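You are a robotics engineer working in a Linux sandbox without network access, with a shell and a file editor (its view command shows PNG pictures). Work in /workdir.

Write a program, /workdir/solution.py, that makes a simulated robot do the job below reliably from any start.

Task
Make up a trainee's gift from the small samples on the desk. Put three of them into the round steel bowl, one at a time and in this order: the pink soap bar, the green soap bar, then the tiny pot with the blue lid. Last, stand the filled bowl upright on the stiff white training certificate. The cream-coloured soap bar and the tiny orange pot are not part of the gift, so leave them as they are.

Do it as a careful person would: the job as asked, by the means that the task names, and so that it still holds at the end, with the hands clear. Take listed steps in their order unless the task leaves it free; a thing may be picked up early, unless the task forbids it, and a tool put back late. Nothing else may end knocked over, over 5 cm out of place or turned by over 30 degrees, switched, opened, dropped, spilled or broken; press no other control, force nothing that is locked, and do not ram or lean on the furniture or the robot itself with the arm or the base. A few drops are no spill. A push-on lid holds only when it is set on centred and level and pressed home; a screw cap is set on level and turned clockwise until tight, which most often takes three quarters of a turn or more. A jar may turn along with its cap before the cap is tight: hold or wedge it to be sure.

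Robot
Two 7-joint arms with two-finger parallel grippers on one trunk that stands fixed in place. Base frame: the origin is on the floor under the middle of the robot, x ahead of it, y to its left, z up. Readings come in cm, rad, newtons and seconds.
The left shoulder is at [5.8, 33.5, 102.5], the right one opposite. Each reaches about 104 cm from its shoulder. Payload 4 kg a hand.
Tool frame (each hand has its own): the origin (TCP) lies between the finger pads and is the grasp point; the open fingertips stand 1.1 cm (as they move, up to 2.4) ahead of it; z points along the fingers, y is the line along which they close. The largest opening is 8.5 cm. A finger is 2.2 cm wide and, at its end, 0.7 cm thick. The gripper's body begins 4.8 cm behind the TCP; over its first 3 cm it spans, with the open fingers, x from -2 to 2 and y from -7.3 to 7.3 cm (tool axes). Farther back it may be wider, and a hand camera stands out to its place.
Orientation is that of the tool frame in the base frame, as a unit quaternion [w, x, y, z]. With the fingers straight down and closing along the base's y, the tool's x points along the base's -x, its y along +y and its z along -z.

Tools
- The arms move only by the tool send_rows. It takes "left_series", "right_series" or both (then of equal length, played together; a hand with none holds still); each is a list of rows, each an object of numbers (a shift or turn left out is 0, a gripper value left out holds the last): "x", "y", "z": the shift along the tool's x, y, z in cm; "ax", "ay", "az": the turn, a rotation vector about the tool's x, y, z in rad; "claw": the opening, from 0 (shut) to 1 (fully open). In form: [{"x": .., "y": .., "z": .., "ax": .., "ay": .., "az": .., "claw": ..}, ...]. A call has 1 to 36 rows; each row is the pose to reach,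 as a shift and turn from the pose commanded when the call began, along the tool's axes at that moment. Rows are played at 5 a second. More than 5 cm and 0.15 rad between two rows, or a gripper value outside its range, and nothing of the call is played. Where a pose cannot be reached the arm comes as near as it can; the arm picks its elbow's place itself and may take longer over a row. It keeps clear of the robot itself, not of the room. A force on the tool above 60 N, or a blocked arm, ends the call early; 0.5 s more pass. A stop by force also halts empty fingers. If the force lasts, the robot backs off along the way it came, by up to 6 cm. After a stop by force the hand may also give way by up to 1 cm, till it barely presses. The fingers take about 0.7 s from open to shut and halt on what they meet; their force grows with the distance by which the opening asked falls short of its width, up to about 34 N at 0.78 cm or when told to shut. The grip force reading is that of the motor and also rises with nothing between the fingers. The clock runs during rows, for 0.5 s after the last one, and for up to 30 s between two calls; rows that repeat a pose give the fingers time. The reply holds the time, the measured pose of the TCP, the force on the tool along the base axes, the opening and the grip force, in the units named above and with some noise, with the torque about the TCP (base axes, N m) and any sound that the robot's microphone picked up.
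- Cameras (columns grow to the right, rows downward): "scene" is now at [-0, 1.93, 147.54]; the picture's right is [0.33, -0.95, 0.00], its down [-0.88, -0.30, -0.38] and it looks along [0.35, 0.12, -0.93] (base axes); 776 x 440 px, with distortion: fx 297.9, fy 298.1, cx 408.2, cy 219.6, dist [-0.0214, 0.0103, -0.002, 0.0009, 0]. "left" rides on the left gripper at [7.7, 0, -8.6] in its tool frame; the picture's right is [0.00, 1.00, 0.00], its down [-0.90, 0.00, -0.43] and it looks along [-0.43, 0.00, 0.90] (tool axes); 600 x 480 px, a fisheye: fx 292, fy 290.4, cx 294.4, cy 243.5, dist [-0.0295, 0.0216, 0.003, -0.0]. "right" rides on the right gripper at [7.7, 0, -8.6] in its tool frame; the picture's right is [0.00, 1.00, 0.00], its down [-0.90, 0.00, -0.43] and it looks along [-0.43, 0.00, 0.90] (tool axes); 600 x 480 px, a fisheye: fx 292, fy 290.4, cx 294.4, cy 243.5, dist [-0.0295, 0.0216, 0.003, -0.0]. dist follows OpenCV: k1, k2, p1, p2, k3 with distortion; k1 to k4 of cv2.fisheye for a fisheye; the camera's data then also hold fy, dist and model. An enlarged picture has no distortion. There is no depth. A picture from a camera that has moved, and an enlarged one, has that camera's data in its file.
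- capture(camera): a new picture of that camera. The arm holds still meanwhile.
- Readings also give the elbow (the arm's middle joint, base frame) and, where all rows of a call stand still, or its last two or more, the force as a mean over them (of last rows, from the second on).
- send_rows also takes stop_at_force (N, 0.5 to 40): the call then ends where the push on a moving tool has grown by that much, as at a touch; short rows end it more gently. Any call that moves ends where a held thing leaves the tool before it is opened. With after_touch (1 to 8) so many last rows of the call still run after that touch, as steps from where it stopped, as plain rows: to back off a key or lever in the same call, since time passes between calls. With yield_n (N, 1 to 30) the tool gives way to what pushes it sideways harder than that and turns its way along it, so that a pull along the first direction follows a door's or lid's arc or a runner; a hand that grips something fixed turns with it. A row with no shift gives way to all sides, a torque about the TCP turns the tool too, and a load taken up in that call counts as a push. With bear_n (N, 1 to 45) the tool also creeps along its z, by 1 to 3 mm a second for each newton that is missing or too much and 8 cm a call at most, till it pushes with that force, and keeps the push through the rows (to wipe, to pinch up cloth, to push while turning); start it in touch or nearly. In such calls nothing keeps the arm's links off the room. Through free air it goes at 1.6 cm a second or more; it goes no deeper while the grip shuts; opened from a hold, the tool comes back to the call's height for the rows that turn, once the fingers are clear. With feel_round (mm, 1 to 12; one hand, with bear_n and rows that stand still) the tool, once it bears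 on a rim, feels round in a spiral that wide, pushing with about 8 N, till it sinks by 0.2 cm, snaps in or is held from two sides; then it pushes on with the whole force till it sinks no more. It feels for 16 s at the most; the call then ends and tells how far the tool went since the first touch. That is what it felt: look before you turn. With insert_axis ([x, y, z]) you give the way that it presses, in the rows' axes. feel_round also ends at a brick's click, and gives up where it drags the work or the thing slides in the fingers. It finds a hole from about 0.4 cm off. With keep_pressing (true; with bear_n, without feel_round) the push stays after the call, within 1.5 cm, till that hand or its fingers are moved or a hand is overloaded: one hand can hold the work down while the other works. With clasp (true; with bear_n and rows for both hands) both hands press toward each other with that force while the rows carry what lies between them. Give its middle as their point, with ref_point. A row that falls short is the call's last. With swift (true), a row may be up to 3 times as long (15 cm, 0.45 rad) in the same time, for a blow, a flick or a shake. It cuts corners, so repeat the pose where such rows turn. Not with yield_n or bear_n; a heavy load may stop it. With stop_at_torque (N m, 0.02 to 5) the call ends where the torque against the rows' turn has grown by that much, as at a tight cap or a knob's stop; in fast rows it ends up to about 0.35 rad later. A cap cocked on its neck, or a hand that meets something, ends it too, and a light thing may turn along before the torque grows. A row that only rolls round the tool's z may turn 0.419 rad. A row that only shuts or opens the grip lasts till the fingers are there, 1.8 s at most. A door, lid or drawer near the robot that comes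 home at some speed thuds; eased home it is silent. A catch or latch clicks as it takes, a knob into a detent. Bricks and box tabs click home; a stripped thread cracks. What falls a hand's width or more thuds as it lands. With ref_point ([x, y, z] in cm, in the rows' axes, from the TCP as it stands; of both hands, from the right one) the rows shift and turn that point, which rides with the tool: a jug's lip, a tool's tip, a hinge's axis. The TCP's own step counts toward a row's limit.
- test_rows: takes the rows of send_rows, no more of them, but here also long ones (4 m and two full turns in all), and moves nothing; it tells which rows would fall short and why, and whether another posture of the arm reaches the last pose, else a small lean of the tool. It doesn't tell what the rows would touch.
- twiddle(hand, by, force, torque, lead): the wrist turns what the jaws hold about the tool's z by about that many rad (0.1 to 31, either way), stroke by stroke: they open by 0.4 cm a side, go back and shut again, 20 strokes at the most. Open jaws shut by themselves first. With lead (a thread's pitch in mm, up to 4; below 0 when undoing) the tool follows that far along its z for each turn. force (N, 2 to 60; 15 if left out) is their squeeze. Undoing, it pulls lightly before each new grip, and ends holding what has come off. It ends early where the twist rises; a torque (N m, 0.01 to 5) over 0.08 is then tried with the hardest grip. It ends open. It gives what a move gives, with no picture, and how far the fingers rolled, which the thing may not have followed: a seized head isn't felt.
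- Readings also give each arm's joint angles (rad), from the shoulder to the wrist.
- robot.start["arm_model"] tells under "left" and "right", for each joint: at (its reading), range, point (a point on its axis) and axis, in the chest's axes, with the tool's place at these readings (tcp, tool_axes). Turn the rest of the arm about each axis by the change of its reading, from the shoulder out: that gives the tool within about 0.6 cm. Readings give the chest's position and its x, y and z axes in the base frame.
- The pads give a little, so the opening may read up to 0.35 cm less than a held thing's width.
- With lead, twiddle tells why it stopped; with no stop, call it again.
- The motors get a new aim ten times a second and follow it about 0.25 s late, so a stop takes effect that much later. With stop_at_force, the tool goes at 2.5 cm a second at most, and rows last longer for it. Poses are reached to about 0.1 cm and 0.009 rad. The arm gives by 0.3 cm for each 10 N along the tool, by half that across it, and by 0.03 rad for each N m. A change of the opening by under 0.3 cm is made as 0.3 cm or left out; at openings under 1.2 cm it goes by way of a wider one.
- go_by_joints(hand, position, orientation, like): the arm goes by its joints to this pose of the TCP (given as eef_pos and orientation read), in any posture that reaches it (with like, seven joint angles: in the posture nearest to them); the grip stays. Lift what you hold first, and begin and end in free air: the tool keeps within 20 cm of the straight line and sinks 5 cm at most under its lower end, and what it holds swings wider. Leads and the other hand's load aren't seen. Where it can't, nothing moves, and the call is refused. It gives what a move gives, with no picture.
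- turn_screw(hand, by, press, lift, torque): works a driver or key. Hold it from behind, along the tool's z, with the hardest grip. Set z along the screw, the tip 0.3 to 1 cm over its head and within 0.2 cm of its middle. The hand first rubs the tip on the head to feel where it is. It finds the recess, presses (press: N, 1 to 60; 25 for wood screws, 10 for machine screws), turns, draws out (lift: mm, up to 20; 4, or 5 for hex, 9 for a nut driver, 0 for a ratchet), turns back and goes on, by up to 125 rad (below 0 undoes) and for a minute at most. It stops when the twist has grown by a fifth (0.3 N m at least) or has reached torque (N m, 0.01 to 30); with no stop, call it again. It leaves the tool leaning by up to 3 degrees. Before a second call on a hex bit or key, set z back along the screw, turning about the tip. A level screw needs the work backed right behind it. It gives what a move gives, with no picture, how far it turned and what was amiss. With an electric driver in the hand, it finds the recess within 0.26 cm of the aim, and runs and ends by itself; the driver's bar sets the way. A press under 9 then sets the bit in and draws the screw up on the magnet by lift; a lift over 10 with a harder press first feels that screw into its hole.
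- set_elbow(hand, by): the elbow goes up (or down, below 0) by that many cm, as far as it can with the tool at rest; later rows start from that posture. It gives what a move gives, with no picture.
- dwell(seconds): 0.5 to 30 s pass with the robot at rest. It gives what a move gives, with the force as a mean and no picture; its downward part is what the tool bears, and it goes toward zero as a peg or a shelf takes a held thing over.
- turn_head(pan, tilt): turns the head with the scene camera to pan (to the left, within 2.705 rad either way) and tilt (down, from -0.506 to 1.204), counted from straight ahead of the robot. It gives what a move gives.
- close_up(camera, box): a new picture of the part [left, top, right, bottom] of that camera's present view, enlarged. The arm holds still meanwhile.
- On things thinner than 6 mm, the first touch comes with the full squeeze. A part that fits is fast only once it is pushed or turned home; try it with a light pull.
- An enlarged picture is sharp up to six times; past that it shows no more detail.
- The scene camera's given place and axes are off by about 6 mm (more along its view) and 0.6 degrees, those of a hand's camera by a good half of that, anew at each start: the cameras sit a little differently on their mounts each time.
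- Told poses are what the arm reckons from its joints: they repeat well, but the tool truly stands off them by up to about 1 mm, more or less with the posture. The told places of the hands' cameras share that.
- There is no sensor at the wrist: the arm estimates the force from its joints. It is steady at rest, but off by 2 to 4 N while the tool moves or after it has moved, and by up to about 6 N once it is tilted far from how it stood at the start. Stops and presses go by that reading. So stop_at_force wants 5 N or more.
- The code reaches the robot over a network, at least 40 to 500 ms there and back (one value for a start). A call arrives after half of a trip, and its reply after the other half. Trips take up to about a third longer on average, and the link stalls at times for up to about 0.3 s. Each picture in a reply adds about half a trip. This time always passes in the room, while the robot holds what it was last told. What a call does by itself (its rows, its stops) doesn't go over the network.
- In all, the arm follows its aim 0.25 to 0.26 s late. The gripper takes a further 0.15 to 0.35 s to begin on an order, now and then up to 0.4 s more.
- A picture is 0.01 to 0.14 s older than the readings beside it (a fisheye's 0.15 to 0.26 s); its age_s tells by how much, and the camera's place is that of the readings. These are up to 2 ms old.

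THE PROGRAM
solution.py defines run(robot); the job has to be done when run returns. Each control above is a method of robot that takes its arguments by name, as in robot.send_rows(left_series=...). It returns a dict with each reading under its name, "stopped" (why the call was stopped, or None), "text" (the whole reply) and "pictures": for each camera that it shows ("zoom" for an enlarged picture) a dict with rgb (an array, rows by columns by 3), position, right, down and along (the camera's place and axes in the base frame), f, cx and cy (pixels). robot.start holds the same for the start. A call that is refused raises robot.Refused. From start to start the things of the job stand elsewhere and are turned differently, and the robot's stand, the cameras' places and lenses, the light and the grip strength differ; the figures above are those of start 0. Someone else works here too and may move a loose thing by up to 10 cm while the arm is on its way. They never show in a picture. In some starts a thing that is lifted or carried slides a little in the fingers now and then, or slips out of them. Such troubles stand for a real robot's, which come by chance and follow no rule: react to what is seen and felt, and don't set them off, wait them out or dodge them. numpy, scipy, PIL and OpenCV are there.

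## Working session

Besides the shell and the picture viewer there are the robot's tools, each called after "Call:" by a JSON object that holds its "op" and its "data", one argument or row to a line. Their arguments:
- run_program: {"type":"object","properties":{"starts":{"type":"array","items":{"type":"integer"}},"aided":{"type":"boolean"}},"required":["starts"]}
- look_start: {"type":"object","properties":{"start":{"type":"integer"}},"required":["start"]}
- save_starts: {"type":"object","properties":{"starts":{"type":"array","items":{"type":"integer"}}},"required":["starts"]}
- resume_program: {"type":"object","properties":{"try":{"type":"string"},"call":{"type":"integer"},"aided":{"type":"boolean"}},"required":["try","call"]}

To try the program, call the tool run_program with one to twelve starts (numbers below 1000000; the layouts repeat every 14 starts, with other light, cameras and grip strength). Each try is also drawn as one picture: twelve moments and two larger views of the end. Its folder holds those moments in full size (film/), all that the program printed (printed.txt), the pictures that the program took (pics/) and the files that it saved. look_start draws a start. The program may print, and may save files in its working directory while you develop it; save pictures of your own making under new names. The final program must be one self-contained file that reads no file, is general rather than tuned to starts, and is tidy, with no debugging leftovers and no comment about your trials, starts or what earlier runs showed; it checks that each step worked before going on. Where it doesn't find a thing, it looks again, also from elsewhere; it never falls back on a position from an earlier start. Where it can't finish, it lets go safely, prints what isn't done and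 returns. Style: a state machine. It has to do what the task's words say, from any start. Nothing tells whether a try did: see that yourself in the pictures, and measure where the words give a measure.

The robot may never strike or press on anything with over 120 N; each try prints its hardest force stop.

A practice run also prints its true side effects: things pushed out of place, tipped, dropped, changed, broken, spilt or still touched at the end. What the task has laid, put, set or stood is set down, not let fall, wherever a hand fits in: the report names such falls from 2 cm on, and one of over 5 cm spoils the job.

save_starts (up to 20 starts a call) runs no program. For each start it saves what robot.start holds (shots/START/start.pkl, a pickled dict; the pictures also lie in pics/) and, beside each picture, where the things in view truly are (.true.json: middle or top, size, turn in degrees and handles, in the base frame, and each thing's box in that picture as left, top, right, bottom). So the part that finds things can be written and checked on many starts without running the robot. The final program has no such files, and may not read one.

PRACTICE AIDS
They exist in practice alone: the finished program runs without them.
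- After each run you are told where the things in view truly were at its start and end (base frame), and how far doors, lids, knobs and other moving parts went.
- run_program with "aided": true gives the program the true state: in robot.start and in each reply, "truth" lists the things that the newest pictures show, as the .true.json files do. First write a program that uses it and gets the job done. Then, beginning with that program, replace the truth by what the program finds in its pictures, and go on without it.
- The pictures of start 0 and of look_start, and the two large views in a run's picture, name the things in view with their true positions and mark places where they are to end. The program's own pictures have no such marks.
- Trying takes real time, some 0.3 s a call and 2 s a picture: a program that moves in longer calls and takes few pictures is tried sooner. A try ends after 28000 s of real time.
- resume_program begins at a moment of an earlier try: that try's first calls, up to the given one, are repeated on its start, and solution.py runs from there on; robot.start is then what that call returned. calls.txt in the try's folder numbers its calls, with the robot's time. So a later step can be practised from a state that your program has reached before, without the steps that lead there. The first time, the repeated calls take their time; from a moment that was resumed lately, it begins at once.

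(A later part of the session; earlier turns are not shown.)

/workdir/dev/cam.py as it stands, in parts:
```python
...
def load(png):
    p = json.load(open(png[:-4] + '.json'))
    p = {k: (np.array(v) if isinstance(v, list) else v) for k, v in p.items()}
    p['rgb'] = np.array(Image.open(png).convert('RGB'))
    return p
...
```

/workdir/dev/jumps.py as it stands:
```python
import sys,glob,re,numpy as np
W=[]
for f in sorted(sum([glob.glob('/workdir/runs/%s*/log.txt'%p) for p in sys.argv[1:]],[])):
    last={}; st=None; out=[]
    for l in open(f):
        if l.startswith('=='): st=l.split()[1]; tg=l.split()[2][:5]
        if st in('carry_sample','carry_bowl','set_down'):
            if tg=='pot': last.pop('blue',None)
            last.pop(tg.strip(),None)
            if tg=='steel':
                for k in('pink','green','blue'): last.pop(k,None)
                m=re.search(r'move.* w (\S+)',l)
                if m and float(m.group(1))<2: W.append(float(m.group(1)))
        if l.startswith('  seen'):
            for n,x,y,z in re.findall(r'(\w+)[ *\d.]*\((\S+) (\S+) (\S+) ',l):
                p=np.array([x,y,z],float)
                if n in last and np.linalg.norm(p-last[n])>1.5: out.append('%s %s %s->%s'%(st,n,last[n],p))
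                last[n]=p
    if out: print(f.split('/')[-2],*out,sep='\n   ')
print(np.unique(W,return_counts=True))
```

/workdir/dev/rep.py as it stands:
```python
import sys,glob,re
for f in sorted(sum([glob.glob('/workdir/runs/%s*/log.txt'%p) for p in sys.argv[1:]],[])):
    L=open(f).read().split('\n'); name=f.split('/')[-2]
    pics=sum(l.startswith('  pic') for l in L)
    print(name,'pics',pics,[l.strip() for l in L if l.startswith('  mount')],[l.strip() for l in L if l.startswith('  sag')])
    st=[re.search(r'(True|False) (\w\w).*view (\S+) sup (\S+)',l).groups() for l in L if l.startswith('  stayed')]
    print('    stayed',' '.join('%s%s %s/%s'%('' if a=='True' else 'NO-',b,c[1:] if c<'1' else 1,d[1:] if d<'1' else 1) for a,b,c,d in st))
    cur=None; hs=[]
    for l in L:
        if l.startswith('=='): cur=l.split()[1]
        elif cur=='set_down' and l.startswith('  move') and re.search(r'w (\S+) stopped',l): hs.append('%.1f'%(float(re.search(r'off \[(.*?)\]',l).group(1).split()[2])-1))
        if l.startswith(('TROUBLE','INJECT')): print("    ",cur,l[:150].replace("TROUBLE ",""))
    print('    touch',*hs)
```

```bash
cd /workdir/dev; python3 rep.py 018; python3 jumps.py 018 | grep -v calibrate; sed -n '/== carry_sample pink/,/== approach green/p' ../runs/018_start45/log.txt | cut -c1-170; python3 - <<'E'
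import pickle,numpy as np,cv2
from PIL import Image
T=[]
for s in range(40,48):
    S=pickle.load(open('../runs/018_start%d/shots.pkl'%s,'rb')); T.append(S[-2]['pic']['rgb'][20:360,130:470])
Image.fromarray(np.vstack([np.hstack(T[:4]),np.hstack(T[4:])])).save('/tmp/odd.png')
E
```

```text
018_start40 pics 22 ['mount [-0.09 -0.19  0.52] [-0.43  0.08 -0.08]'] ['sag 0.50']
    stayed pi 1/1 st .52/1 gr 1/1 st .69/1 po 1/1 st .40/.89 st .45/1
    touch 0.1 0.1 0.1 0.1
018_start41 pics 22 ['mount [-0.31  0.26  0.46] [-0.05  0.07 -0.19]'] ['sag 1.02']
    stayed pi 1/.97 st .53/1 gr .82/1 st .26/.88 po 1/1 st .39/1 st .42/1
    touch 0.4 0.5 0.1 0.1
018_start42 pics 22 ['mount [-0.46  0.04 -0.13] [-0.    0.09 -0.27]'] ['sag 0.97']
    stayed pi 1/.90 st .53/1 gr 1/1 st .69/1 po 1/1 st .41/1 st .47/1
    touch 0.5 1.3 1.3 0.4 0.1
018_start43 pics 22 ['mount [-0.18  0.53 -0.68] [-0.09 -0.04  0.04]'] ['sag 0.51']
    stayed pi .81/.85 st .52/1 gr .75/1 st .25/1 po 1/1 st .36/1 st .52/1
    touch 0.0 0.1 0.1 0.0
018_start44 pics 22 ['mount [0.1  0.05 0.12] [-0.14  0.34  0.01]'] ['sag 0.84']
    stayed pi 1/.91 st .53/1 gr 1/1 st .69/.98 po 1/1 st .36/1 st .49/1
    touch 0.1 1.3 1.3 0.1 0.0
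018_start45 pics 27 ['mount [-0.06  0.27 -0.25] [ 0.13 -0.07 -0.05]'] ['sag 0.93']
    stayed pi 1/.98 pi .72/1 st .68/1 gr .78/1 st .44/1 po 1/1 st .42/1 st .47/1
     carry_sample the pink soap bar has slipped out of the fingers
    touch 0.1 0.3 0.0 0.2
018_start46 pics 22 ['mount [-0.14  0.28  0.05] [ 0.   -0.13 -0.03]'] ['sag 1.09']
    stayed pi 1/1 st .54/1 gr .80/1 st .34/.97 po 1/1 st .35/1 st .47/1
    touch 0.1 0.0 0.1 0.0
018_start47 pics 22 ['mount [-0.   -0.5  -0.48] [-0.05 -0.2   0.1 ]'] ['sag 1.00']
    stayed pi 1/.99 st .53/.96 gr 1/1 st .41/.97 po 1/1 st .59/.96 st .54/.88
    touch 0.1 0.0 0.2 0.0
018_start44
(array([0.28, 0.33, 0.37, 0.41, 0.44, 0.47, 0.48, 0.51, 0.57]), array([3, 1, 2, 2, 3, 3, 7, 1, 2]))
== carry_sample pink soap bar t=43
  move [61.9 -1.7 88.2] [-0.05 -0.    0.  ] off [-0.   0.1  0. ] w 5.2 
  move [61.5 20.9 88.6] [-0.29  0.25 -0.  ] off [  0.3 -11.8  -0.2] w 4.11 stopped in row 9 (left hand): the held thing left the tool; the comman
TROUBLE the pink soap bar has slipped out of the fingers
== recover pink soap bar t=48
  opening 8.4 8.4
== review pink soap bar t=52
  move [54.9 30.4 99.9] [-0.06 -0.    0.  ] off [0. 0. 0.] w 8.4 
  pic 6
  seen steel(60.0 30.0 75.0 0) green(73.0 9.0 75.0 -90) blue (73.0 19.0 75.0 0) cream(62.1 49.0 75.0 90) train(37.4 16.5 75.0 -81)
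  move [56.5 22.  94.7] [-0.23  0.01  0.  ] off [ 0.  -0.  -0.1] w 8.4 
  pic 7
  seen steel(60.0 29.9 75.0 0) blue (73.0 19.0 75.0 0) cream(62.1 49.0 75.0 -90) orang(76.0 31.0 75.0 0) train(37.5 16.5 75.0 -82)
  move [ 59.4  17.1 102.8] [ 1.08 -0.   -0.  ] off [-0.  0. -0.] w 8.4 
  pic 8
  seen steel(60.0 29.9 75.0 0) pink (62.2 18.5 75.0 12) green(73.1 8.9 75.0 90) blue (73.0 19.0 75.0 0) orang(76.0 31.0 75.0 0) train(37.3 16.5 75.0 -81)
== approach pink soap bar t=62
  move [62.2 18.4 87. ] [-1.37 -0.   -0.  ] off [ 0. -0. -0.] w 8.4 
  pic 9
  seen pink (62.2 18.4 75.0 11) green(73.0 9.0 75.0 90) blue (72.9 19.0 75.0 0)
  move [62.1 18.4 87.1] [-1.37 -0.   -0.  ] off [-0.  0.  0.] w 8.4 
== grasp pink soap bar t=70
  move [62.2 18.4 77. ] [-1.38  0.   -0.  ] off [ 0. -0. -0.] w 8.4 
  pic 10
  stayed True pink soap bar view 0.72 sup 1.00 [-0.11  0.07  0.  ]
  opening 0 7.6
== carry_sample pink soap bar t=77
  move [62.2 18.4 87.6] [-1.38  0.   -0.  ] off [-0. -0. -0.] w 7.6 
  move [58.9 31.6 87.9] [-0.94  0.    0.2 ] off [0.1 0.1 0. ] w 7.6 
  pic 11
  stayed True steel bowl view 0.68 sup 1.00 [-0.08  0.05  0.  ]
  landing pink (58.5 31.9 75.8 36)
== set_down pink soap bar t=81
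  move [58.8 31.5 78.5] [-0.94  0.    0.2 ] off [ 0.  -0.   1.1] w 7.6 stopped in row 13 (left hand): the force on the tool changed by as muc
  opening 8.5 8.52
  move [58.8 31.6 87. ] [-0.94  0.    0.2 ] off [0. 0. 0.] w 8.52 
== review pink soap bar t=92
  move [54.8 30.2 99.8] [-0.06  0.01  0.  ] off [-0. -0. -0.] w 8.52 
  pic 12
  seen steel(60.0 30.0 75.0 0) pink (58.7 31.8 75.8 36) green(73.0 9.0 75.0 90) blue (73.0 19.0 75.0 0) cream(62.1 49.0 75.0 90) train(37.3 16.5 75.0 -81)
== approach green soap bar t=94
```

View /tmp/odd.png

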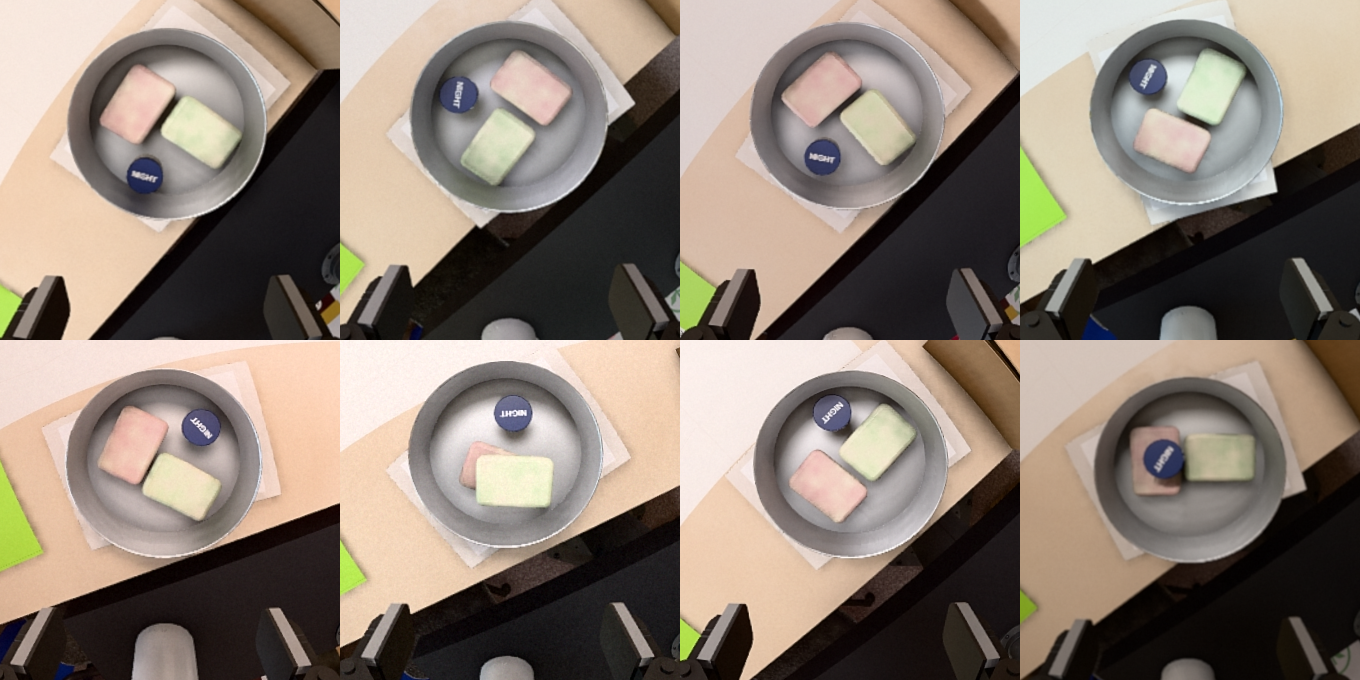

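```bash
cd /workdir/dev; cat mk.sh; wc -l p*.py; cat p0_head.py
```

```text
#!/bin/sh
cd /workdir/dev; cat p0_head.py p1_see.py p2_plan.py p3_arm.py p4_job.py "$@" > ../solution.py; python3 -c "import ast;ast.parse(open('../solution.py').read())"; wc -l ../solution.py
  207 p0_head.py
  325 p1_see.py
  276 p1_see_v1.py
  151 p2_plan.py
   76 p3_arm.py
  349 p4_job.py
   44 p5_dev.py
   49 p6_drop.py
   38 p7_inject.py
   29 p8_drop.py
 1544 total
"""Make up the trainee's gift: three samples into the bowl, the bowl onto the certificate.

The left arm does the work and finds everything with its hand camera.
Lengths are in cm, angles in rad, and places in the base frame.
"""
from collections import Counter, defaultdict
from dataclasses import dataclass, field, replace
from itertools import product

import cv2
import numpy as np
from scipy.optimize import least_squares
from scipy.spatial.transform import Rotation

DESK_Z = 75.0
BAR_SIZE = (7.6, 5.2, 2.4)
POT_SIZE = (3.9, 3.9, 2.8)
LID_HEIGHT = 1.0
CARD_SIZE = (25.0, 17.0, 0.5)
BOWL_SIZE = (18.0, 18.0, 7.5)
BOWL_INSIDE_RADIUS = 8.45
BOWL_WALL_RADIUS = 8.7
BOWL_FLOOR = 0.85

PINK, GREEN, CREAM = "pink soap bar", "green soap bar", "cream soap bar"
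BLUE, ORANGE = "pot with the blue lid", "orange pot"
BOWL, CARD = "steel bowl", "training certificate"
GIFT = (PINK, GREEN, BLUE)
BARS = (PINK, GREEN, CREAM)
SAMPLES = (*BARS, BLUE, ORANGE)

SHOULDER = np.array([5.8, 33.5, 102.5])
WRIST_TO_TCP = 31.0
WRIST_REACH = (27.0, 71.5)
YAW_RANGE = 2.3
FULL_OPENING = 8.5
CAMERA_PLACE = np.array([7.7, 0.0, -8.6])
MOUNT_ERROR = np.array([0.3, 0.3, 0.5, 0.005, 0.005, 0.005])
UP = np.array([0.0, 0.0, 1.0])
FINGERS_DOWN = np.diag([1.0, -1.0, -1.0])


# ---------------------------------------------------------------- geometry

def wrap(angle, period=2 * np.pi):
    return (angle + period / 2) % period - period / 2


def turn_z(yaw):
    return Rotation.from_rotvec(np.multiply.outer(yaw, UP)).as_matrix()


def tool_axes(attitude):
    """Axes of a downward tool for (yaw, tilt of the closing line, lean about that line)."""
    return Rotation.from_euler("ZXY", attitude).as_matrix() @ FINGERS_DOWN


def bearing(place):
    """Direction in which the arm reaches out to a place."""
    offset = np.asarray(place)[..., :2] - SHOULDER[:2]
    return np.arctan2(offset[..., 1], offset[..., 0])


def reachable(place, attitude):
    wrist = place - WRIST_TO_TCP * tool_axes(attitude)[..., 2]
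    stretch = np.linalg.norm(wrist - SHOULDER, axis=-1)
    twist = np.abs(np.asarray(attitude)[..., 0] - bearing(wrist))
    return (stretch > WRIST_REACH[0]) & (stretch < WRIST_REACH[1]) & (twist < YAW_RANGE)


def project(eye, points, level):
    """Where the rays from an eye through the points meet a level."""
    rays = points - eye
    return eye + rays * (level - eye[2]) / rays[..., 2:]


def prism_distance(beside, above):
    """Signed distance from a prism, given those from its side and from its top."""
    outside = np.hypot(np.maximum(beside, 0), np.maximum(above, 0))
    return outside + np.minimum(np.maximum(beside, above), 0)


@dataclass(frozen=True)
class Thing:
    """An upright prism with rounded vertical edges; foot is the middle of its underside."""
    name: str
    size: tuple
    rounding: float
    look: "Look"
    foot: np.ndarray = field(default_factory=lambda: DESK_Z * UP)
    yaw: float = 0.0

    @property
    def top(self):
        return self.foot[2] + self.size[2]

    @property
    def crown(self):
        return self.foot + self.size[2] * UP

    @property
    def bearing_level(self):
        return self.foot[2] + BOWL_FLOOR if self.name == BOWL else self.top

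    @property
    def is_round(self):
        return 2 * self.rounding >= self.size[0]

    def gap(self, points):
        """Signed distance of points from the footprint, seen from above."""
        local = np.abs((points[..., :2] - self.foot[:2]) @ turn_z(self.yaw)[:2, :2])
        local -= np.array(self.size[:2]) / 2 - self.rounding
        return prism_distance(local[..., 0], local[..., 1]) - self.rounding

    def distance(self, points):
        return prism_distance(self.gap(points), points[..., 2] - self.top)

    def outline(self, height=0.0, count=32):
        """Points evenly spread round the thing at a height above its foot."""
        angle = np.linspace(0, 2 * np.pi, 64, endpoint=False) + np.pi / 64
        rays = np.c_[np.cos(angle), np.sin(angle)]
        ring = np.sign(rays) * (np.array(self.size[:2]) / 2 - self.rounding) + self.rounding * rays
        ring = resample(ring, count)
        return np.c_[ring, np.full(count, height)] @ turn_z(self.yaw).T + self.foot

    def contour(self, eye):
        """The polygon that bounds the thing for an eye, anticlockwise and cast on the level of its top."""
        rings = np.vstack([self.outline(height, 200) for height in self.look.band])
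        return cv2.convexHull(project(eye, rings, self.top)[:, :2].astype(np.float32))[:, 0]

    def sides(self):
        """The tool's yaws at which the thing can be gripped, each with its width there."""
        if self.is_round:
            return [(yaw, self.size[0]) for yaw in np.arange(-np.pi, np.pi, np.pi / 12)]
        return [(self.yaw + quarter * np.pi / 2, self.size[1 - quarter % 2]) for quarter in range(4)]


class LyingPot(Thing):
    """A pot on its side. Only its lid shows well, so it is centred there, with room for its body either way."""

    def contour(self, eye):
        radius = self.size[0] / 2
        x, y, z = (eye - self.foot) @ turn_z(self.yaw)
        brim = np.arctan2(z - radius, x) + np.linspace(np.pi / 2, -np.pi / 2, 24)
        face = brim - np.pi if y > LID_HEIGHT / 2 else brim[::-1]
        angle = np.r_[brim, face]
        rims = np.c_[radius * np.cos(angle), np.repeat([-0.5, 0.5], 24) * LID_HEIGHT, radius * (1 + np.sin(angle))]
        return project(eye, rims @ turn_z(self.yaw).T + self.foot, self.top)[:, :2]

    def sides(self):
        return super().sides()[1::2]


@dataclass(frozen=True)
class Wall:
    """The bowl as an obstacle for what is inside it."""
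    bowl: Thing

    def distance(self, points):
        inward = BOWL_INSIDE_RADIUS - np.linalg.norm(points[..., :2] - self.bowl.foot[:2], axis=-1)
        return prism_distance(inward, points[..., 2] - self.bowl.top)


def apart(thing, other):
    return np.linalg.norm(thing.foot - other.foot)


def resample(polygon, count):
    """Points evenly spread along a closed polygon."""
    closed = np.vstack([polygon, polygon[:1]])
    run = np.r_[0, np.cumsum(np.linalg.norm(np.diff(closed, axis=0), axis=1))]
    stops = np.linspace(0, run[-1], count, endpoint=False)
    return np.column_stack([np.interp(stops, run, column) for column in closed.T])


def fingertip_lead(opening):
    """How far the fingertips stand ahead of the TCP; they swing forward as they shut."""
    return np.sqrt(5.75 ** 2 - (opening / 2 - 0.57) ** 2) - 3.3


def hand_parts(opening):
    """Corners of the two fingers, the palm and the camera, in the tool frame."""
    def mirrored(corners):
        return np.array([(side * x, y, z) for x, y, z in corners for side in (-1, 1)])

    # (half width, out from the pad, back from the tip)
    profile = [(1.1, 0.0, 0.0), (1.1, 0.7, 0.0), (0.8, 1.3, 0.7), (1.1, 0.0, 2.0), (1.0, 1.9, 2.0),
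               (1.2, 2.5, 3.3), (1.4, 3.1, 4.6), (1.4, 3.2, 5.6), (1.4, 3.4, 6.6), (1.4, 3.7, 8.0)]
    finger = mirrored((x, min(opening / 2 + out, 7.4), fingertip_lead(opening) - back) for x, out, back in profile)
    palm = mirrored((x, y, z) for x, z in ((2.0, -4.8), (3.8, -7.5)) for y in (-2.0, 2.0))
    camera = [(x, y, z) for x, z in ((-5.5, -8.0), (5.5, -8.0), (6.3, -7.7), (9.3, -7.0), (10.3, -9.5))
              for y in (-2.0, 2.0)]
    return finger, finger * [1, -1, 1], palm, np.array(camera)


def hand_points(opening):
    return np.vstack(hand_parts(opening))


def clearance(points, obstacles):
    """Least distance between each set of points (last two axes) and the obstacles."""
    least = np.full(points.shape[:-2], np.inf)
    for obstacle in obstacles:
        least = np.minimum(least, obstacle.distance(points).min(axis=-1))
    return least
```

```bash
cd /workdir/dev; cat p1_see.py
```

```text
# ---------------------------------------------------------------- seeing

# Colours are logarithmic and relative to white paper. Pallor runs from green over cream to pink.
LIGHT, WARMTH, TINT, PALLOR = range(4)
COLOUR_AXES = np.array([[0.33, 0.34, 0.33], [0.5, 0.5, -1.0], [0.75, -1.25, 0.5], [0.84, -1.16, 0.32]], np.float32)
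CLIPPED_LEVEL = 251
WORK_AREA = ((12.0, 92.0), (-36.0, 68.0))
CELL = 0.4
EDGE_INSET = 0.08


@dataclass(frozen=True)
class Look:
    """How a thing shows in a picture."""
    band: tuple                 # heights over its foot between which its outline is taken
    step: tuple                 # the step in light, warmth or tint that counts as an edge
    bounds: dict                # channel: the range of its own colour
    least_seen: float = 0.65    # share of its outline that has to show

    def matches(self, colours):
        return np.all([(low < colours[..., channel]) & (colours[..., channel] < high)
                       for channel, (low, high) in self.bounds.items()], axis=0)


def bar(name, size=BAR_SIZE):
    bounds = {LIGHT: (-0.6, 0.3), WARMTH: (0.04, 0.24), **BAR_HUES[name]}
    return Thing(name, size, 0.7, Look((0.3, size[2] - 0.3), (0.15, 0.06, 0.025), bounds))


BAR_HUES = {PINK: {TINT: (0.018, 0.14), PALLOR: (0.028, 0.17)},
            CREAM: {TINT: (-0.07, 0.0), PALLOR: (-0.028, 0.028)},
            GREEN: {TINT: (-0.2, -0.036), PALLOR: (-0.17, -0.028)}}
GREY = {LIGHT: (-1.4, 0.3), WARMTH: (-0.3, 0.2), TINT: (-0.06, 0.06)}
WHITE = {LIGHT: (-0.8, 0.3), WARMTH: (-0.3, 0.09), TINT: (-0.04, 0.04)}
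BLUISH = {LIGHT: (-1.55, 0.1), WARMTH: (-1.3, -0.06), TINT: (-0.05, 0.4)}
REDDISH = {LIGHT: (-0.9, 0.0), WARMTH: (0.12, 1.0), TINT: (0.05, 0.3)}
MODELS = {thing.name: thing for thing in (
    Thing(BOWL, BOWL_SIZE, 9.0, Look((7.5, 7.5), (0.08, 0.06, 0.2), GREY, 0.58)),
    bar(PINK),
    bar(GREEN),
    Thing(BLUE, POT_SIZE, 1.95, Look((1.8, 2.8), (0.5, 0.08, 0.1), BLUISH)),
    bar(CREAM),
    Thing(ORANGE, POT_SIZE, 1.95, Look((1.8, 2.8), (0.5, 0.15, 0.05), REDDISH)),
    Thing(CARD, CARD_SIZE, 0.1, Look((0.5, 0.5), (0.05, 0.04, 0.2), WHITE, 0.33)),
)}
# After a fall, a bar may also stand on its edge, and the pot may lie on its side or on its lid.
TOPPLED = {
    PINK: [bar(PINK, (7.6, 2.4, 5.2))],
    GREEN: [bar(GREEN, (7.6, 2.4, 5.2))],
    BLUE: [Thing(BLUE, POT_SIZE, 1.95, Look((0.0, 2.8), (0.06, 0.05, 0.2), WHITE)),
           *(LyingPot(BLUE, (3.9, 4.6, 3.9), 0.3, Look((1.95, 3.0), (1.0, 0.16, 0.2), BLUISH), yaw=yaw)
             for yaw in (0, np.pi))],
}


def log_levels(picture):
    """A picture's logarithmic red, green and blue, and where it is too bright to show its colour."""
    rgb = cv2.GaussianBlur(picture["rgb"].astype(np.float32), (0, 0), 0.8)
    return np.log(rgb + 12), cv2.dilate(rgb.max(axis=2), np.ones((3, 3))) > CLIPPED_LEVEL


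def colour_cast(picture):
    """The colour of the palest parts of a picture that are not clipped."""
    levels, clipped = log_levels(picture)
    levels = levels[~clipped]
    paleness = levels.min(axis=1)
    white = np.median(levels[paleness >= np.percentile(paleness, 97)], axis=0)
    return white - white.min()


class View:
    """A picture of the hand camera; `mount` corrects its told place and axes, `cast` its colours."""

    def __init__(self, picture, mount, cast):
        self.lens = picture
        told = np.column_stack([picture["right"], picture["down"], picture["along"]])
        self.position = picture["position"] + told @ mount[:3]
        self.axes = told @ Rotation.from_rotvec(mount[3:]).as_matrix()
        levels, clipped = log_levels(picture)
        white = np.float32(np.percentile(levels.min(axis=2), 90) + cast)
        self.colours = (levels - white) @ COLOUR_AXES.T
        self.blurred = cv2.GaussianBlur(self.colours, (0, 0), 1.5)
        self.clipped = clipped.astype(np.uint8)
        self.clear = np.zeros_like(self.clipped)
        cv2.circle(self.clear, (round(picture["cx"]), round(picture["cy"])), round(1.06 * picture["f"]), 1, -1)
        self.clear[[0, -1]] = self.clear[:, [0, -1]] = 0
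        self.bowl = None

    def pixels(self, points):
        x, y, z = np.moveaxis((points - self.position) @ self.axes, -1, 0)
        aside = np.hypot(x, y) + 1e-9
        angle = np.arctan2(aside, z)
        scale = angle * np.polyval([*self.lens["dist"][::-1], 1], angle ** 2) / aside
        return np.stack([self.lens["f"] * x * scale + self.lens["cx"],
                         self.lens["fy"] * y * scale + self.lens["cy"]], axis=-1).astype(np.float32)

    def hide(self, points, margin):
        """Leave out the part of the picture that a convex body covers, and some pixels more."""
        hull = cv2.convexHull(self.pixels(points).clip(-2000, 2000).astype(np.int32))
        cv2.fillConvexPoly(self.clear, hull, 0)
        cv2.polylines(self.clear, [hull], True, 0, 2 * margin)

    def behind_bowl(self, points):
        at_rim = project(self.position, points, self.bowl.top)
        low, high = ((ends - self.bowl.foot) @ [1, 1j, 0] for ends in (points, at_rim))
        nearest = low + (high - low) * np.clip((low / (low - high + 1e-9)).real, 0, 1)
        within = np.maximum(np.abs(low), np.abs(high)) < BOWL_WALL_RADIUS
        within &= points[..., 2] > DESK_Z + 1.0
        return (np.abs(nearest) < BOWL_WALL_RADIUS + 0.5) & ~within

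    def sample(self, points, blurred=False):
        """Colours at a 2-d array of points, and which of them are in clear view."""
        pixels = self.pixels(points)
        colours = cv2.remap(self.blurred if blurred else self.colours, pixels, None, cv2.INTER_LINEAR)
        clear = cv2.remap(self.clear, pixels, None, cv2.INTER_NEAREST) > 0
        return colours, clear if self.bowl is None else clear & ~self.behind_bowl(points)

    def is_clipped(self, points):
        return cv2.remap(self.clipped, self.pixels(points), None, cv2.INTER_NEAREST) > 0

    def silhouette(self, thing, count=96):
        """The thing's outline as the camera sees it, cast on the level of its top, with normals."""
        ring = resample(thing.contour(self.position), count)
        normals = np.cross(np.c_[np.roll(ring, -1, axis=0) - np.roll(ring, 1, axis=0), np.zeros(count)], UP)
        normals /= np.linalg.norm(normals, axis=1, keepdims=True)
        return np.c_[ring, np.full(count, thing.top)] - EDGE_INSET * normals, normals


@dataclass(frozen=True)
class Sighting:
    thing: Thing
    in_view: float      # share of its outline that is in clear view
    support: float      # share of that which shows as an edge
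    sharpness: float    # the mean strength of the edge there
    contrast: float     # share of that beyond which lies another colour
    colour: np.ndarray  # plain white if all of it is clipped


def edge_strength(view, look, ring, normals, offsets):
    """How clear an edge lies at each offset along each normal, from 0 to 1; NaN where hidden."""
    spread = 1.6 * np.linalg.norm(ring - view.position, axis=1)[:, None] / view.lens["f"]
    along = np.cross(normals, UP)[:, None]
    step, clear = 0, True
    for side, slide in product((-1, 1), (-1, 0, 1)):
        points = ring[:, None] + (offsets + side * spread)[..., None] * normals[:, None]
        colours, seen = view.sample(points + 1.5 * slide * spread[..., None] * along)
        step, clear = step + side * colours[..., :PALLOR] / 3, clear & seen
    step = np.linalg.norm(step / look.step, axis=-1)
    return np.where(clear, step / (step + 1), np.nan)


def fit_outline(view, thing, reach=1.2, free_height=False):
    """Shift and turn a thing, by up to about `reach`, until its outline lies on the picture's edges."""
    strides = np.arange(-4, 5)
    trials = np.array(list(product(strides, strides, [0] if thing.is_round else strides,
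                                   strides[2:-2] if free_height else [0])))
    trials = trials[np.argsort(np.abs(trials).sum(axis=1), kind="stable")]
    for stride in np.geomspace(reach / 4, 0.025, 4):
        ring, normals = view.silhouette(thing)
        spokes = ring - thing.crown
        radius = np.linalg.norm(spokes, axis=1).mean()
        effects = np.c_[normals[:, :2], np.cross(spokes, normals)[:, 2] / radius,
                        (spokes * normals).sum(axis=1) / radius]
        strength = edge_strength(view, thing.look, ring, normals, np.arange(-28, 29) * stride / 2)
        strength = cv2.blur(np.nan_to_num(strength, nan=0.25), (3 if stride > 0.1 else 1, 1))
        columns = np.rint(2 * trials @ effects.T).astype(int).clip(-28, 28) + 28
        x, y, turn, growth = trials[strength[np.arange(len(ring)), columns].sum(axis=1).argmax()] * stride
        crown = view.position + (thing.crown + [x, y, 0] - view.position) / (1 + growth / radius)
        thing = replace(thing, foot=crown - thing.size[2] * UP, yaw=thing.yaw + turn / radius)
    return thing


def sight(view, thing, reach=1.2, free_height=False):
    """Fit a thing to the picture near its given pose, and tell how well the picture bears it out."""
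    thing = fit_outline(view, thing, reach, free_height)
    ring, normals = view.silhouette(thing)
    strength = edge_strength(view, thing.look, ring, normals, np.array([-0.12, 0, 0.12])).max(axis=1)
    visible = np.isfinite(strength)
    middle = ring.mean(axis=0)
    inside = middle + np.sqrt(np.linspace(0, 1, 30))[:, None, None] * (ring - 0.3 * normals - middle)
    colours, clear = view.sample(inside)
    colours = colours[clear & ~view.is_clipped(inside)]
    colour = np.median(colours, axis=0) if len(colours) > 100 else np.zeros(4)
    outside = (ring + 1.2 * normals)[None]
    around = view.sample(outside, blurred=True)[0][0] * ~view.is_clipped(outside).T
    difference = np.linalg.norm((colour - around)[:, WARMTH:PALLOR] / thing.look.step[WARMTH:], axis=1)
    support, contrast = ((part & visible).sum() / max(visible.sum(), 1) for part in (strength > 0.42, difference > 0.8))
    return Sighting(thing, visible.mean(), support, strength[visible].sum() / max(visible.sum(), 1), contrast, colour)


def printed_share(view, thing):
    """The share of a thing's top that bears fine print."""
    x, y = 0.4 * np.array(thing.size[:2])
    face = np.moveaxis(np.mgrid[-x:x:100j, -y:y:68j, 0:1], 0, -1)[:, :, 0]
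    colours, clear = view.sample(face @ turn_z(thing.yaw).T + thing.crown)
    kernel = np.ones((11, 11), np.uint8)
    dark = cv2.morphologyEx(cv2.GaussianBlur(colours[..., LIGHT], (0, 0), 0.7), cv2.MORPH_BLACKHAT, kernel)
    return ((dark > 0.06) & (cv2.erode(clear.astype(np.uint8), kernel) > 0)).mean()


def rough_places(view, shape, count=9):
    """Places in the work area where edges run as the thing's outline does, around its colour."""
    look = shape.look
    (x0, x1), (y0, y1) = WORK_AREA
    grid = np.moveaxis(np.mgrid[x0:x1:CELL, y0:y1:CELL, 0:1], 0, -1)[:, :, 0] + shape.foot
    raised = grid + np.mean(look.band) * UP
    colours, clear = view.sample(raised, blurred=True)
    steps = [1.5 * np.gradient(colours[..., :PALLOR] / np.float32(look.step), axis=axis) for axis in (0, 1)]
    doubled = ((steps[0] + 1j * steps[1]) ** 2).sum(axis=-1)
    doubled *= cv2.erode(clear.astype(np.uint8), np.ones((3, 3))) / (np.abs(doubled) + 0.5)
    layers = [cv2.GaussianBlur(part.astype(np.float32), (0, 0), 0.8) for part in (doubled.real, doubled.imag)]
    half = int(np.hypot(*shape.size[:2]) / 2 / CELL) + 2
    yaws = shape.yaw + np.linspace(0, np.pi, 1 if shape.is_round else max(int(2 * shape.size[0]), 12), False)
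    scores = []
    for yaw in yaws:
        ring = resample(replace(shape, yaw=yaw).contour(1e4 * UP), 240) @ [1, 1j]
        along = np.roll(ring, -1) - np.roll(ring, 1)
        pattern = np.zeros((2 * half + 1, 2 * half + 1), complex)
        cells = tuple(np.rint(part / CELL).astype(int) + half for part in (ring.real, ring.imag))
        np.add.at(pattern, cells, -(along / np.abs(along)) ** 2 / len(ring))
        scores.append(sum(cv2.filter2D(layer, -1, part, borderType=cv2.BORDER_CONSTANT)
                          for layer, part in zip(layers, (pattern.real, pattern.imag))))
    core = (int(0.8 * min(shape.size[:2]) / CELL) | 1,) * 2
    coloured = cv2.blur(np.float32((look.matches(colours) | view.is_clipped(raised)) & clear), core)
    score = np.max(scores, axis=0) * (coloured >= 0.25 * cv2.blur(np.float32(clear), core))
    for _ in range(count):
        cell = np.unravel_index(score.argmax(), score.shape)
        if score[cell] < 0.12:
            return
        yield replace(shape, foot=grid[cell], yaw=yaws[np.argmax([layer[cell] for layer in scores])])
        score[np.linalg.norm(grid - grid[cell], axis=-1) < 0.6 * shape.size[1]] = 0


def resting_poses(view, rough, others):
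    """The thing slid along the camera's ray onto each surface that could bear it there."""
    height = np.mean(rough.look.band) * UP
    bearers = [other for other in others.values()
               if rough.name in SAMPLES or (rough.name, other.name) == (BOWL, CARD)]
    for bearer in (None, *bearers):
        level = DESK_Z if bearer is None else bearer.bearing_level
        foot = project(view.position, rough.foot + height, level + height[2]) - height
        covers = [other for other in bearers if other.name in (BOWL, CARD) and other.gap(foot) < 0]
        if (bearer is None or bearer.gap(foot) < 0) and all(cover.bearing_level <= level for cover in covers):
            yield replace(rough, foot=foot)


def is_whole(view, sighting):
    """Whether enough of a thing shows, and steeply enough, to tell its place."""
    thing = sighting.thing
    slope = np.linalg.norm((thing.crown - view.position)[:2]) / (view.position[2] - thing.top)
    return sighting.in_view * sighting.support > thing.look.least_seen and slope < 1.15


def is_telling(view, sighting, known):
    """Whether a sighting can only be of the thing that was looked for."""
    thing = sighting.thing
    if not thing.look.matches(sighting.colour):
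        return False
    if thing.name in SAMPLES:
        if sighting.contrast > 0.95 and sighting.colour[LIGHT] > -0.2:
            return sighting.support > 0.72  # a bar that is as light as the paper has faint edges
        return sighting.support > (0.86 if sighting.contrast > 0.65 else 0.95)
    if sighting.support < 0.88:
        return False
    if thing.name == BOWL or (BOWL in known and known[BOWL].gap(thing.foot) < 3):
        return True
    return printed_share(view, thing) > 0.004


def is_another_bar(sighting):
    name = sighting.thing.name
    return name in BARS and any(MODELS[other].look.matches(sighting.colour) for other in BARS if other != name)


def locate(view, shapes, known):
    """Where the picture shows a thing in one of its shapes, or None.

    It is tried where it was last seen, then anywhere.
    """
    name, sightings = shapes[0].name, []
    again = sight(view, known[name]) if name in known else None
    if again is not None and again.support > 0.75 and not is_another_bar(again):
        if again.support > 0.93 and again.in_view > 0.4:
            return again.thing if is_whole(view, again) else None
        sightings.append(again)
    others = {other: thing for other, thing in known.items() if other != name}
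    for shape in shapes:
        for rough in rough_places(view, shape):
            trials = [sight(view, thing) for thing in resting_poses(view, rough, others)]
            sightings += [sighting for sighting in trials if is_telling(view, sighting, known)]
    sightings = [sighting for sighting in sightings if is_whole(view, sighting)]
    return max(sightings, key=lambda found: found.support + found.sharpness).thing if sightings else None


def measure_sag(view, bowl):
    """How far below its expected place a lifted bowl hangs."""
    fits = [sight(view, replace(bowl, foot=bowl.foot - drop * UP), free_height=True) for drop in (0.7, 2.0, 3.3)]
    return bowl.foot[2] - max(fits, key=lambda sighting: sighting.support).thing.foot[2]


def fit_mount(looks):
    """The correction of the camera's place and axes that makes pairs of (view, thing seen) agree."""
    tracks = defaultdict(list)
    for view, thing in looks:
        sighting = sight(view, thing, free_height=True)
        if sighting.support > 0.9 and is_whole(view, sighting):
            ray = (sighting.thing.crown - view.position) @ view.axes
            tracks[thing.name].append((view, ray, thing.top))

    def scatter(track, mount):
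        spots = []
        for view, ray, level in track:
            origin = view.position + view.axes @ mount[:3]
            ray = view.axes @ Rotation.from_rotvec(mount[3:]).apply(ray)
            spots.append((origin + ray * (level - origin[2]) / ray[2])[:2])
        return (spots - np.mean(spots, axis=0)).ravel()

    unmoved = [track for track in tracks.values() if np.abs(scatter(track, np.zeros(6))).max() < 2.0]

    def misfit(mount):
        return np.concatenate([scatter(track, mount) / 0.06 for track in unmoved] + [mount / MOUNT_ERROR])

    return least_squares(misfit, np.zeros(6), loss="soft_l1", x_scale=MOUNT_ERROR).x
```

```bash
cd /workdir/dev; cat p2_plan.py p3_arm.py
```

```text
# ---------------------------------------------------------------- planning

TIPS = ((0, 0), (0.2, 0), (-0.2, 0), (0.38, 0), (-0.38, 0), (0, 0.2), (0, -0.2))


@dataclass(frozen=True)
class Grip:
    """A tool pose, the opening to have there, and the width that the fingers hold."""
    place: np.ndarray
    attitude: np.ndarray
    opening: float
    width: float


def plan_look(spot, distance, swing):
    """A tool pose from which the camera looks down on a spot, leaning outward if it must, or None."""
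    for lean in np.arange(0, -0.8, -0.1):
        attitude = np.array([bearing(spot) + swing, lean * np.sin(swing), lean * np.cos(swing)])
        place = spot - tool_axes(attitude) @ (CAMERA_PLACE + distance * np.array([-0.1, 0, 1]))
        if reachable(place, attitude):
            return place, attitude
    return None


def plan_pick(thing, obstacles, shunned):
    """The most comfortable grip from above that is in reach and clear of the obstacles."""
    outward = bearing(thing.foot)
    easy_lean = -0.3 if thing.is_round else 0.0
    best, best_score = None, -np.inf
    for (yaw, width), spare in product(thing.sides(), (3.2, 2.0, 1.0)):
        yaw = outward + wrap(yaw - outward)
        opening = min(width + spare, FULL_OPENING)
        attitudes = np.array(list(product([yaw], np.linspace(-0.3, 0.3, 7), np.linspace(-0.6, 0.6, 9))))
        axes = tool_axes(attitudes)
        pad = np.array([0, 0, fingertip_lead(width) - 0.8])
        places = thing.foot + max(thing.size[2] - 1.4, 1.4) * UP - axes @ pad
        hand = places[:, None] + hand_points(opening) @ axes.transpose(0, 2, 1)
        lift = np.maximum(thing.foot[2] + 0.3 - hand[..., 2].min(axis=1), 0)
        places += lift[:, None] * UP
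        room = clearance(hand + lift[:, None, None] * UP, obstacles)
        score = (2 * np.minimum(np.minimum(room, (opening - width) / 2), 1.0) + 0.1 * np.minimum(room, 2.5)
                 + 0.05 * (opening - width) - 0.5 * width - 4 * np.abs(attitudes[:, 1])
                 - np.abs(attitudes[:, 2] - easy_lean) - 0.15 * abs(yaw - outward))
        score -= sum(abs(wrap(yaw - other)) < 0.4 for other in shunned)
        usable = (room > 0) & reachable(places, attitudes) & reachable(places + 10 * UP, attitudes)
        score[~usable] = -np.inf
        pick = np.argmax(score)
        if score[pick] > best_score:
            best, best_score = Grip(places[pick], attitudes[pick], opening, width), score[pick]
    return best


def centred(thing, grip):
    """A sample as the closing fingers push it: midway between them and square to them."""
    if thing.name == BOWL:
        return thing
    across = turn_z(grip.attitude[0])[:, 1]
    middle = grip.place + tool_axes(grip.attitude)[:, 2] * (fingertip_lead(grip.width) - 0.8)
    return replace(thing, foot=thing.foot + across * ((middle - thing.foot) @ across),
                   yaw=thing.yaw + wrap(grip.attitude[0] - thing.yaw, np.pi / 2))


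def room_left(bowl, contents, shape, feet, yaws):
    """Radius of the widest free spot on the bowl's floor, for each place of one more thing."""
    grid = np.mgrid[-7:7.1:0.5, -7:7.1:0.5].reshape(2, -1).T
    free = BOWL_INSIDE_RADIUS - np.linalg.norm(grid, axis=1)
    grid = grid + bowl.foot[:2]
    for other in contents:
        free = np.minimum(free, other.gap(grid))
    grid, free = grid[free > 1.5], free[free > 1.5]
    if not len(grid):
        return np.zeros(len(feet))
    local = (grid - feet[:, None, :2]) @ turn_z(yaws)[:, :2, :2]
    return np.minimum(free, replace(shape, foot=np.zeros(3), yaw=0.0).gap(local)).max(axis=1)


def plan_release(thing, grip, bowl, contents, more_to_come):
    """Where to set the gripped thing down in the bowl: on the floor, else on what lies there.

    The hand is wider than the bowl allows near its wall, so it may tip the thing a little:
    one edge then touches down, and the thing settles flat as the fingers open.
    Returns the tool pose and where the thing comes to lie.
    """
    opening = min(grip.width + 1.0, FULL_OPENING)
    unturn = turn_z(-grip.attitude[0])
    body = np.vstack([thing.outline(0, 20), thing.outline(thing.size[2], 10)])
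    body = (body - grip.place) @ unturn.T @ tool_axes([0, 0, grip.attitude[2]])
    foot = unturn @ (thing.foot - grip.place)
    lying = (thing.outline(0, 20) - thing.foot) @ unturn.T
    spots = np.mgrid[-6.3:6.4:0.3, -6.3:6.4:0.3, 0:1].reshape(3, -1).T
    yaws = bearing(bowl.foot) + np.arange(-12, 13) * np.pi / 18
    origin = bowl.foot * [1, 1, 0]
    tips = [(tilt, lean) for tilt, lean in TIPS if abs(tilt) < 0.45 * np.arctan(grip.width / thing.size[2])]

    for support in [bowl] + sorted(contents, key=lambda other: -other.top):
        level = support.bearing_level
        best, best_score = None, -np.inf
        for tilt, lean in tips:
            axes = tool_axes([0, tilt, grip.attitude[2] + lean])
            tipped = body @ axes.T
            place = -tipped[:20].mean(axis=0) * [1, 1, 0] + (level - tipped[:, 2].min()) * UP
            points = np.vstack([tipped + place, hand_points(opening) @ axes.T + place, lying + level * UP])
            shifted = spots[:, None] + points
            wall = clearance(shifted + origin, [Wall(bowl)])
            shifted, wall, fitting = shifted[wall > 0.2], wall[wall > 0.2], spots[wall > 0.2]
            for yaw in yaws if len(wall) else ():
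                turn = turn_z(yaw).T
                attitude = np.array([yaw, tilt, grip.attitude[2] + lean])
                places, feet = (fitting + place) @ turn + origin, fitting @ turn + origin + level * UP
                others = [other for other in contents if other.top > level + 0.2]
                room = np.minimum(wall, clearance(shifted @ turn + origin, others))
                usable = (room > 0.2) & reachable(places, attitude) & reachable(places + 10 * UP, attitude)
                if support is not bowl:
                    usable &= support.gap(feet) < -min(support.size[:2]) / 4
                if not usable.any():
                    continue
                places, feet, room = places[usable], feet[usable], room[usable]
                heading = thing.yaw - grip.attitude[0] + yaw
                score = (4 * np.minimum(room, 0.6) + 0.1 * np.minimum(room, 1.5)
                         - 0.5 * abs(tilt) - 1.0 * abs(lean) - 0.03 * abs(yaw - grip.attitude[0]))
                if more_to_come:
                    score += room_left(bowl, contents, thing, feet, np.full(len(feet), heading))
                pick = np.argmax(score)
                if score[pick] > best_score:
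                    best_score = score[pick]
                    best = (Grip(places[pick], attitude, opening, grip.width),
                            replace(thing, foot=feet[pick], yaw=heading))
        if best is not None:
            return best
    return None


def plan_rim_grip(bowl, card, obstacles, shunned):
    """A grip on the bowl's wall that is in reach both where it stands and on the card."""
    best, best_score = None, -np.inf
    for heading, hand, lean in product(np.arange(0, 2 * np.pi, np.pi / 12), (-1, 1), (0, -0.25, 0.25)):
        spoke = BOWL_WALL_RADIUS * np.array([np.cos(heading), np.sin(heading), 0])
        spoke += (BOWL_SIZE[2] - 1.0) * UP
        attitude = np.array([wrap(heading + hand * np.pi / 2), 0, lean])
        grip = Grip(bowl.foot + spoke, attitude, 3.6, 0.45)
        if not all(reachable(foot + spoke + rise * UP, attitude)
                   for foot in (bowl.foot, card.crown) for rise in (0, 10)):
            continue
        room = clearance(grip.place + hand_points(grip.opening) @ tool_axes(attitude).T, obstacles)
        score = min(room, 1.5) + np.sin(heading) - 0.3 * abs(attitude[0]) - 2 * abs(lean)
        score -= sum(abs(wrap(attitude[0] - other)) < 0.4 for other in shunned)
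        if room > 0.2 and score > best_score:
            best, best_score = grip, score
    return best


# ---------------------------------------------------------------- the arm

class Trouble(Exception):
    """A step did not work out."""


class Arm:
    """Straight moves of one hand between (place, attitude) poses."""

    def __init__(self, robot, side):
        self.robot, self.side = robot, side
        self.reading = robot.start
        self.attitude = np.zeros(3)
        self.note(robot.start)

    def read(self, name):
        return self.reading[f"{self.side}_{name}"]

    @property
    def place(self):
        return np.array(self.read("eef_pos"))

    @property
    def axes(self):
        return Rotation.from_quat(np.roll(self.read("orientation"), -1)).as_matrix()

    @property
    def width(self):
        return self.read("grip_width")

    def note(self, reading):
        """Take in a reading; the yaw is counted on without wrapping, as the wrist turns."""
        self.reading = reading
        attitude = Rotation.from_matrix(self.axes @ FINGERS_DOWN).as_euler("ZXY")
        attitude[0] = self.attitude[0] + wrap(attitude[0] - self.attitude[0])
        self.attitude = attitude

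    def play(self, rows, **options):
        self.note(self.robot.send_rows(**{f"{self.side}_series": rows}, **options))
        return self.reading["stopped"]

    def move(self, place, attitude=None, opening=None, speed=3.0, touch=None):
        """Go to a pose, at about `speed` cm a row. Returns why the move was stopped, if it was."""
        start = np.r_[self.place, self.attitude]
        way = np.r_[place, self.attitude if attitude is None else attitude] - start
        count = int(np.ceil(max(np.linalg.norm(way[:3]) / speed, np.linalg.norm(way[3:]) / 0.11, 1)))
        shares = np.linspace(0, 1, count + 1)[1:]
        if touch is None:
            shares -= 0.25 * np.sin(2 * np.pi * shares) / (2 * np.pi)
        poses = start + np.outer(np.r_[shares, 1.0], way)
        options = {} if touch is None else {"stop_at_force": touch}
        for part in np.array_split(poses, -(-len(poses) // 24)):
            shifts = (part[:, :3] - self.place) @ self.axes
            turns = Rotation.from_matrix(self.axes.T @ tool_axes(part[:, 3:])).as_rotvec()
            rows = [dict(zip(("x", "y", "z", "ax", "ay", "az"), map(float, row))) for row in np.c_[shifts, turns]]
            if opening is not None:
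                rows[0]["claw"] = opening / FULL_OPENING
            stopped = self.play(rows, **options)
            if stopped:
                return stopped
            if np.linalg.norm(self.place - part[-1, :3]) > 1.0:
                return "the arm fell short"
        return None

    def take_posture(self, place, joints):
        """Go to a place with the fingers straight down, in the posture nearest to the given one."""
        orientation = np.roll(Rotation.from_matrix(FINGERS_DOWN).as_quat(), 1)
        reading = self.robot.go_by_joints(hand=self.side, position=list(map(float, place)),
                                          orientation=orientation.tolist(), like=list(joints))
        self.attitude = np.zeros(3)
        self.note(reading)

    def set_opening(self, opening):
        self.play([{"claw": opening / FULL_OPENING}] * 3)
```

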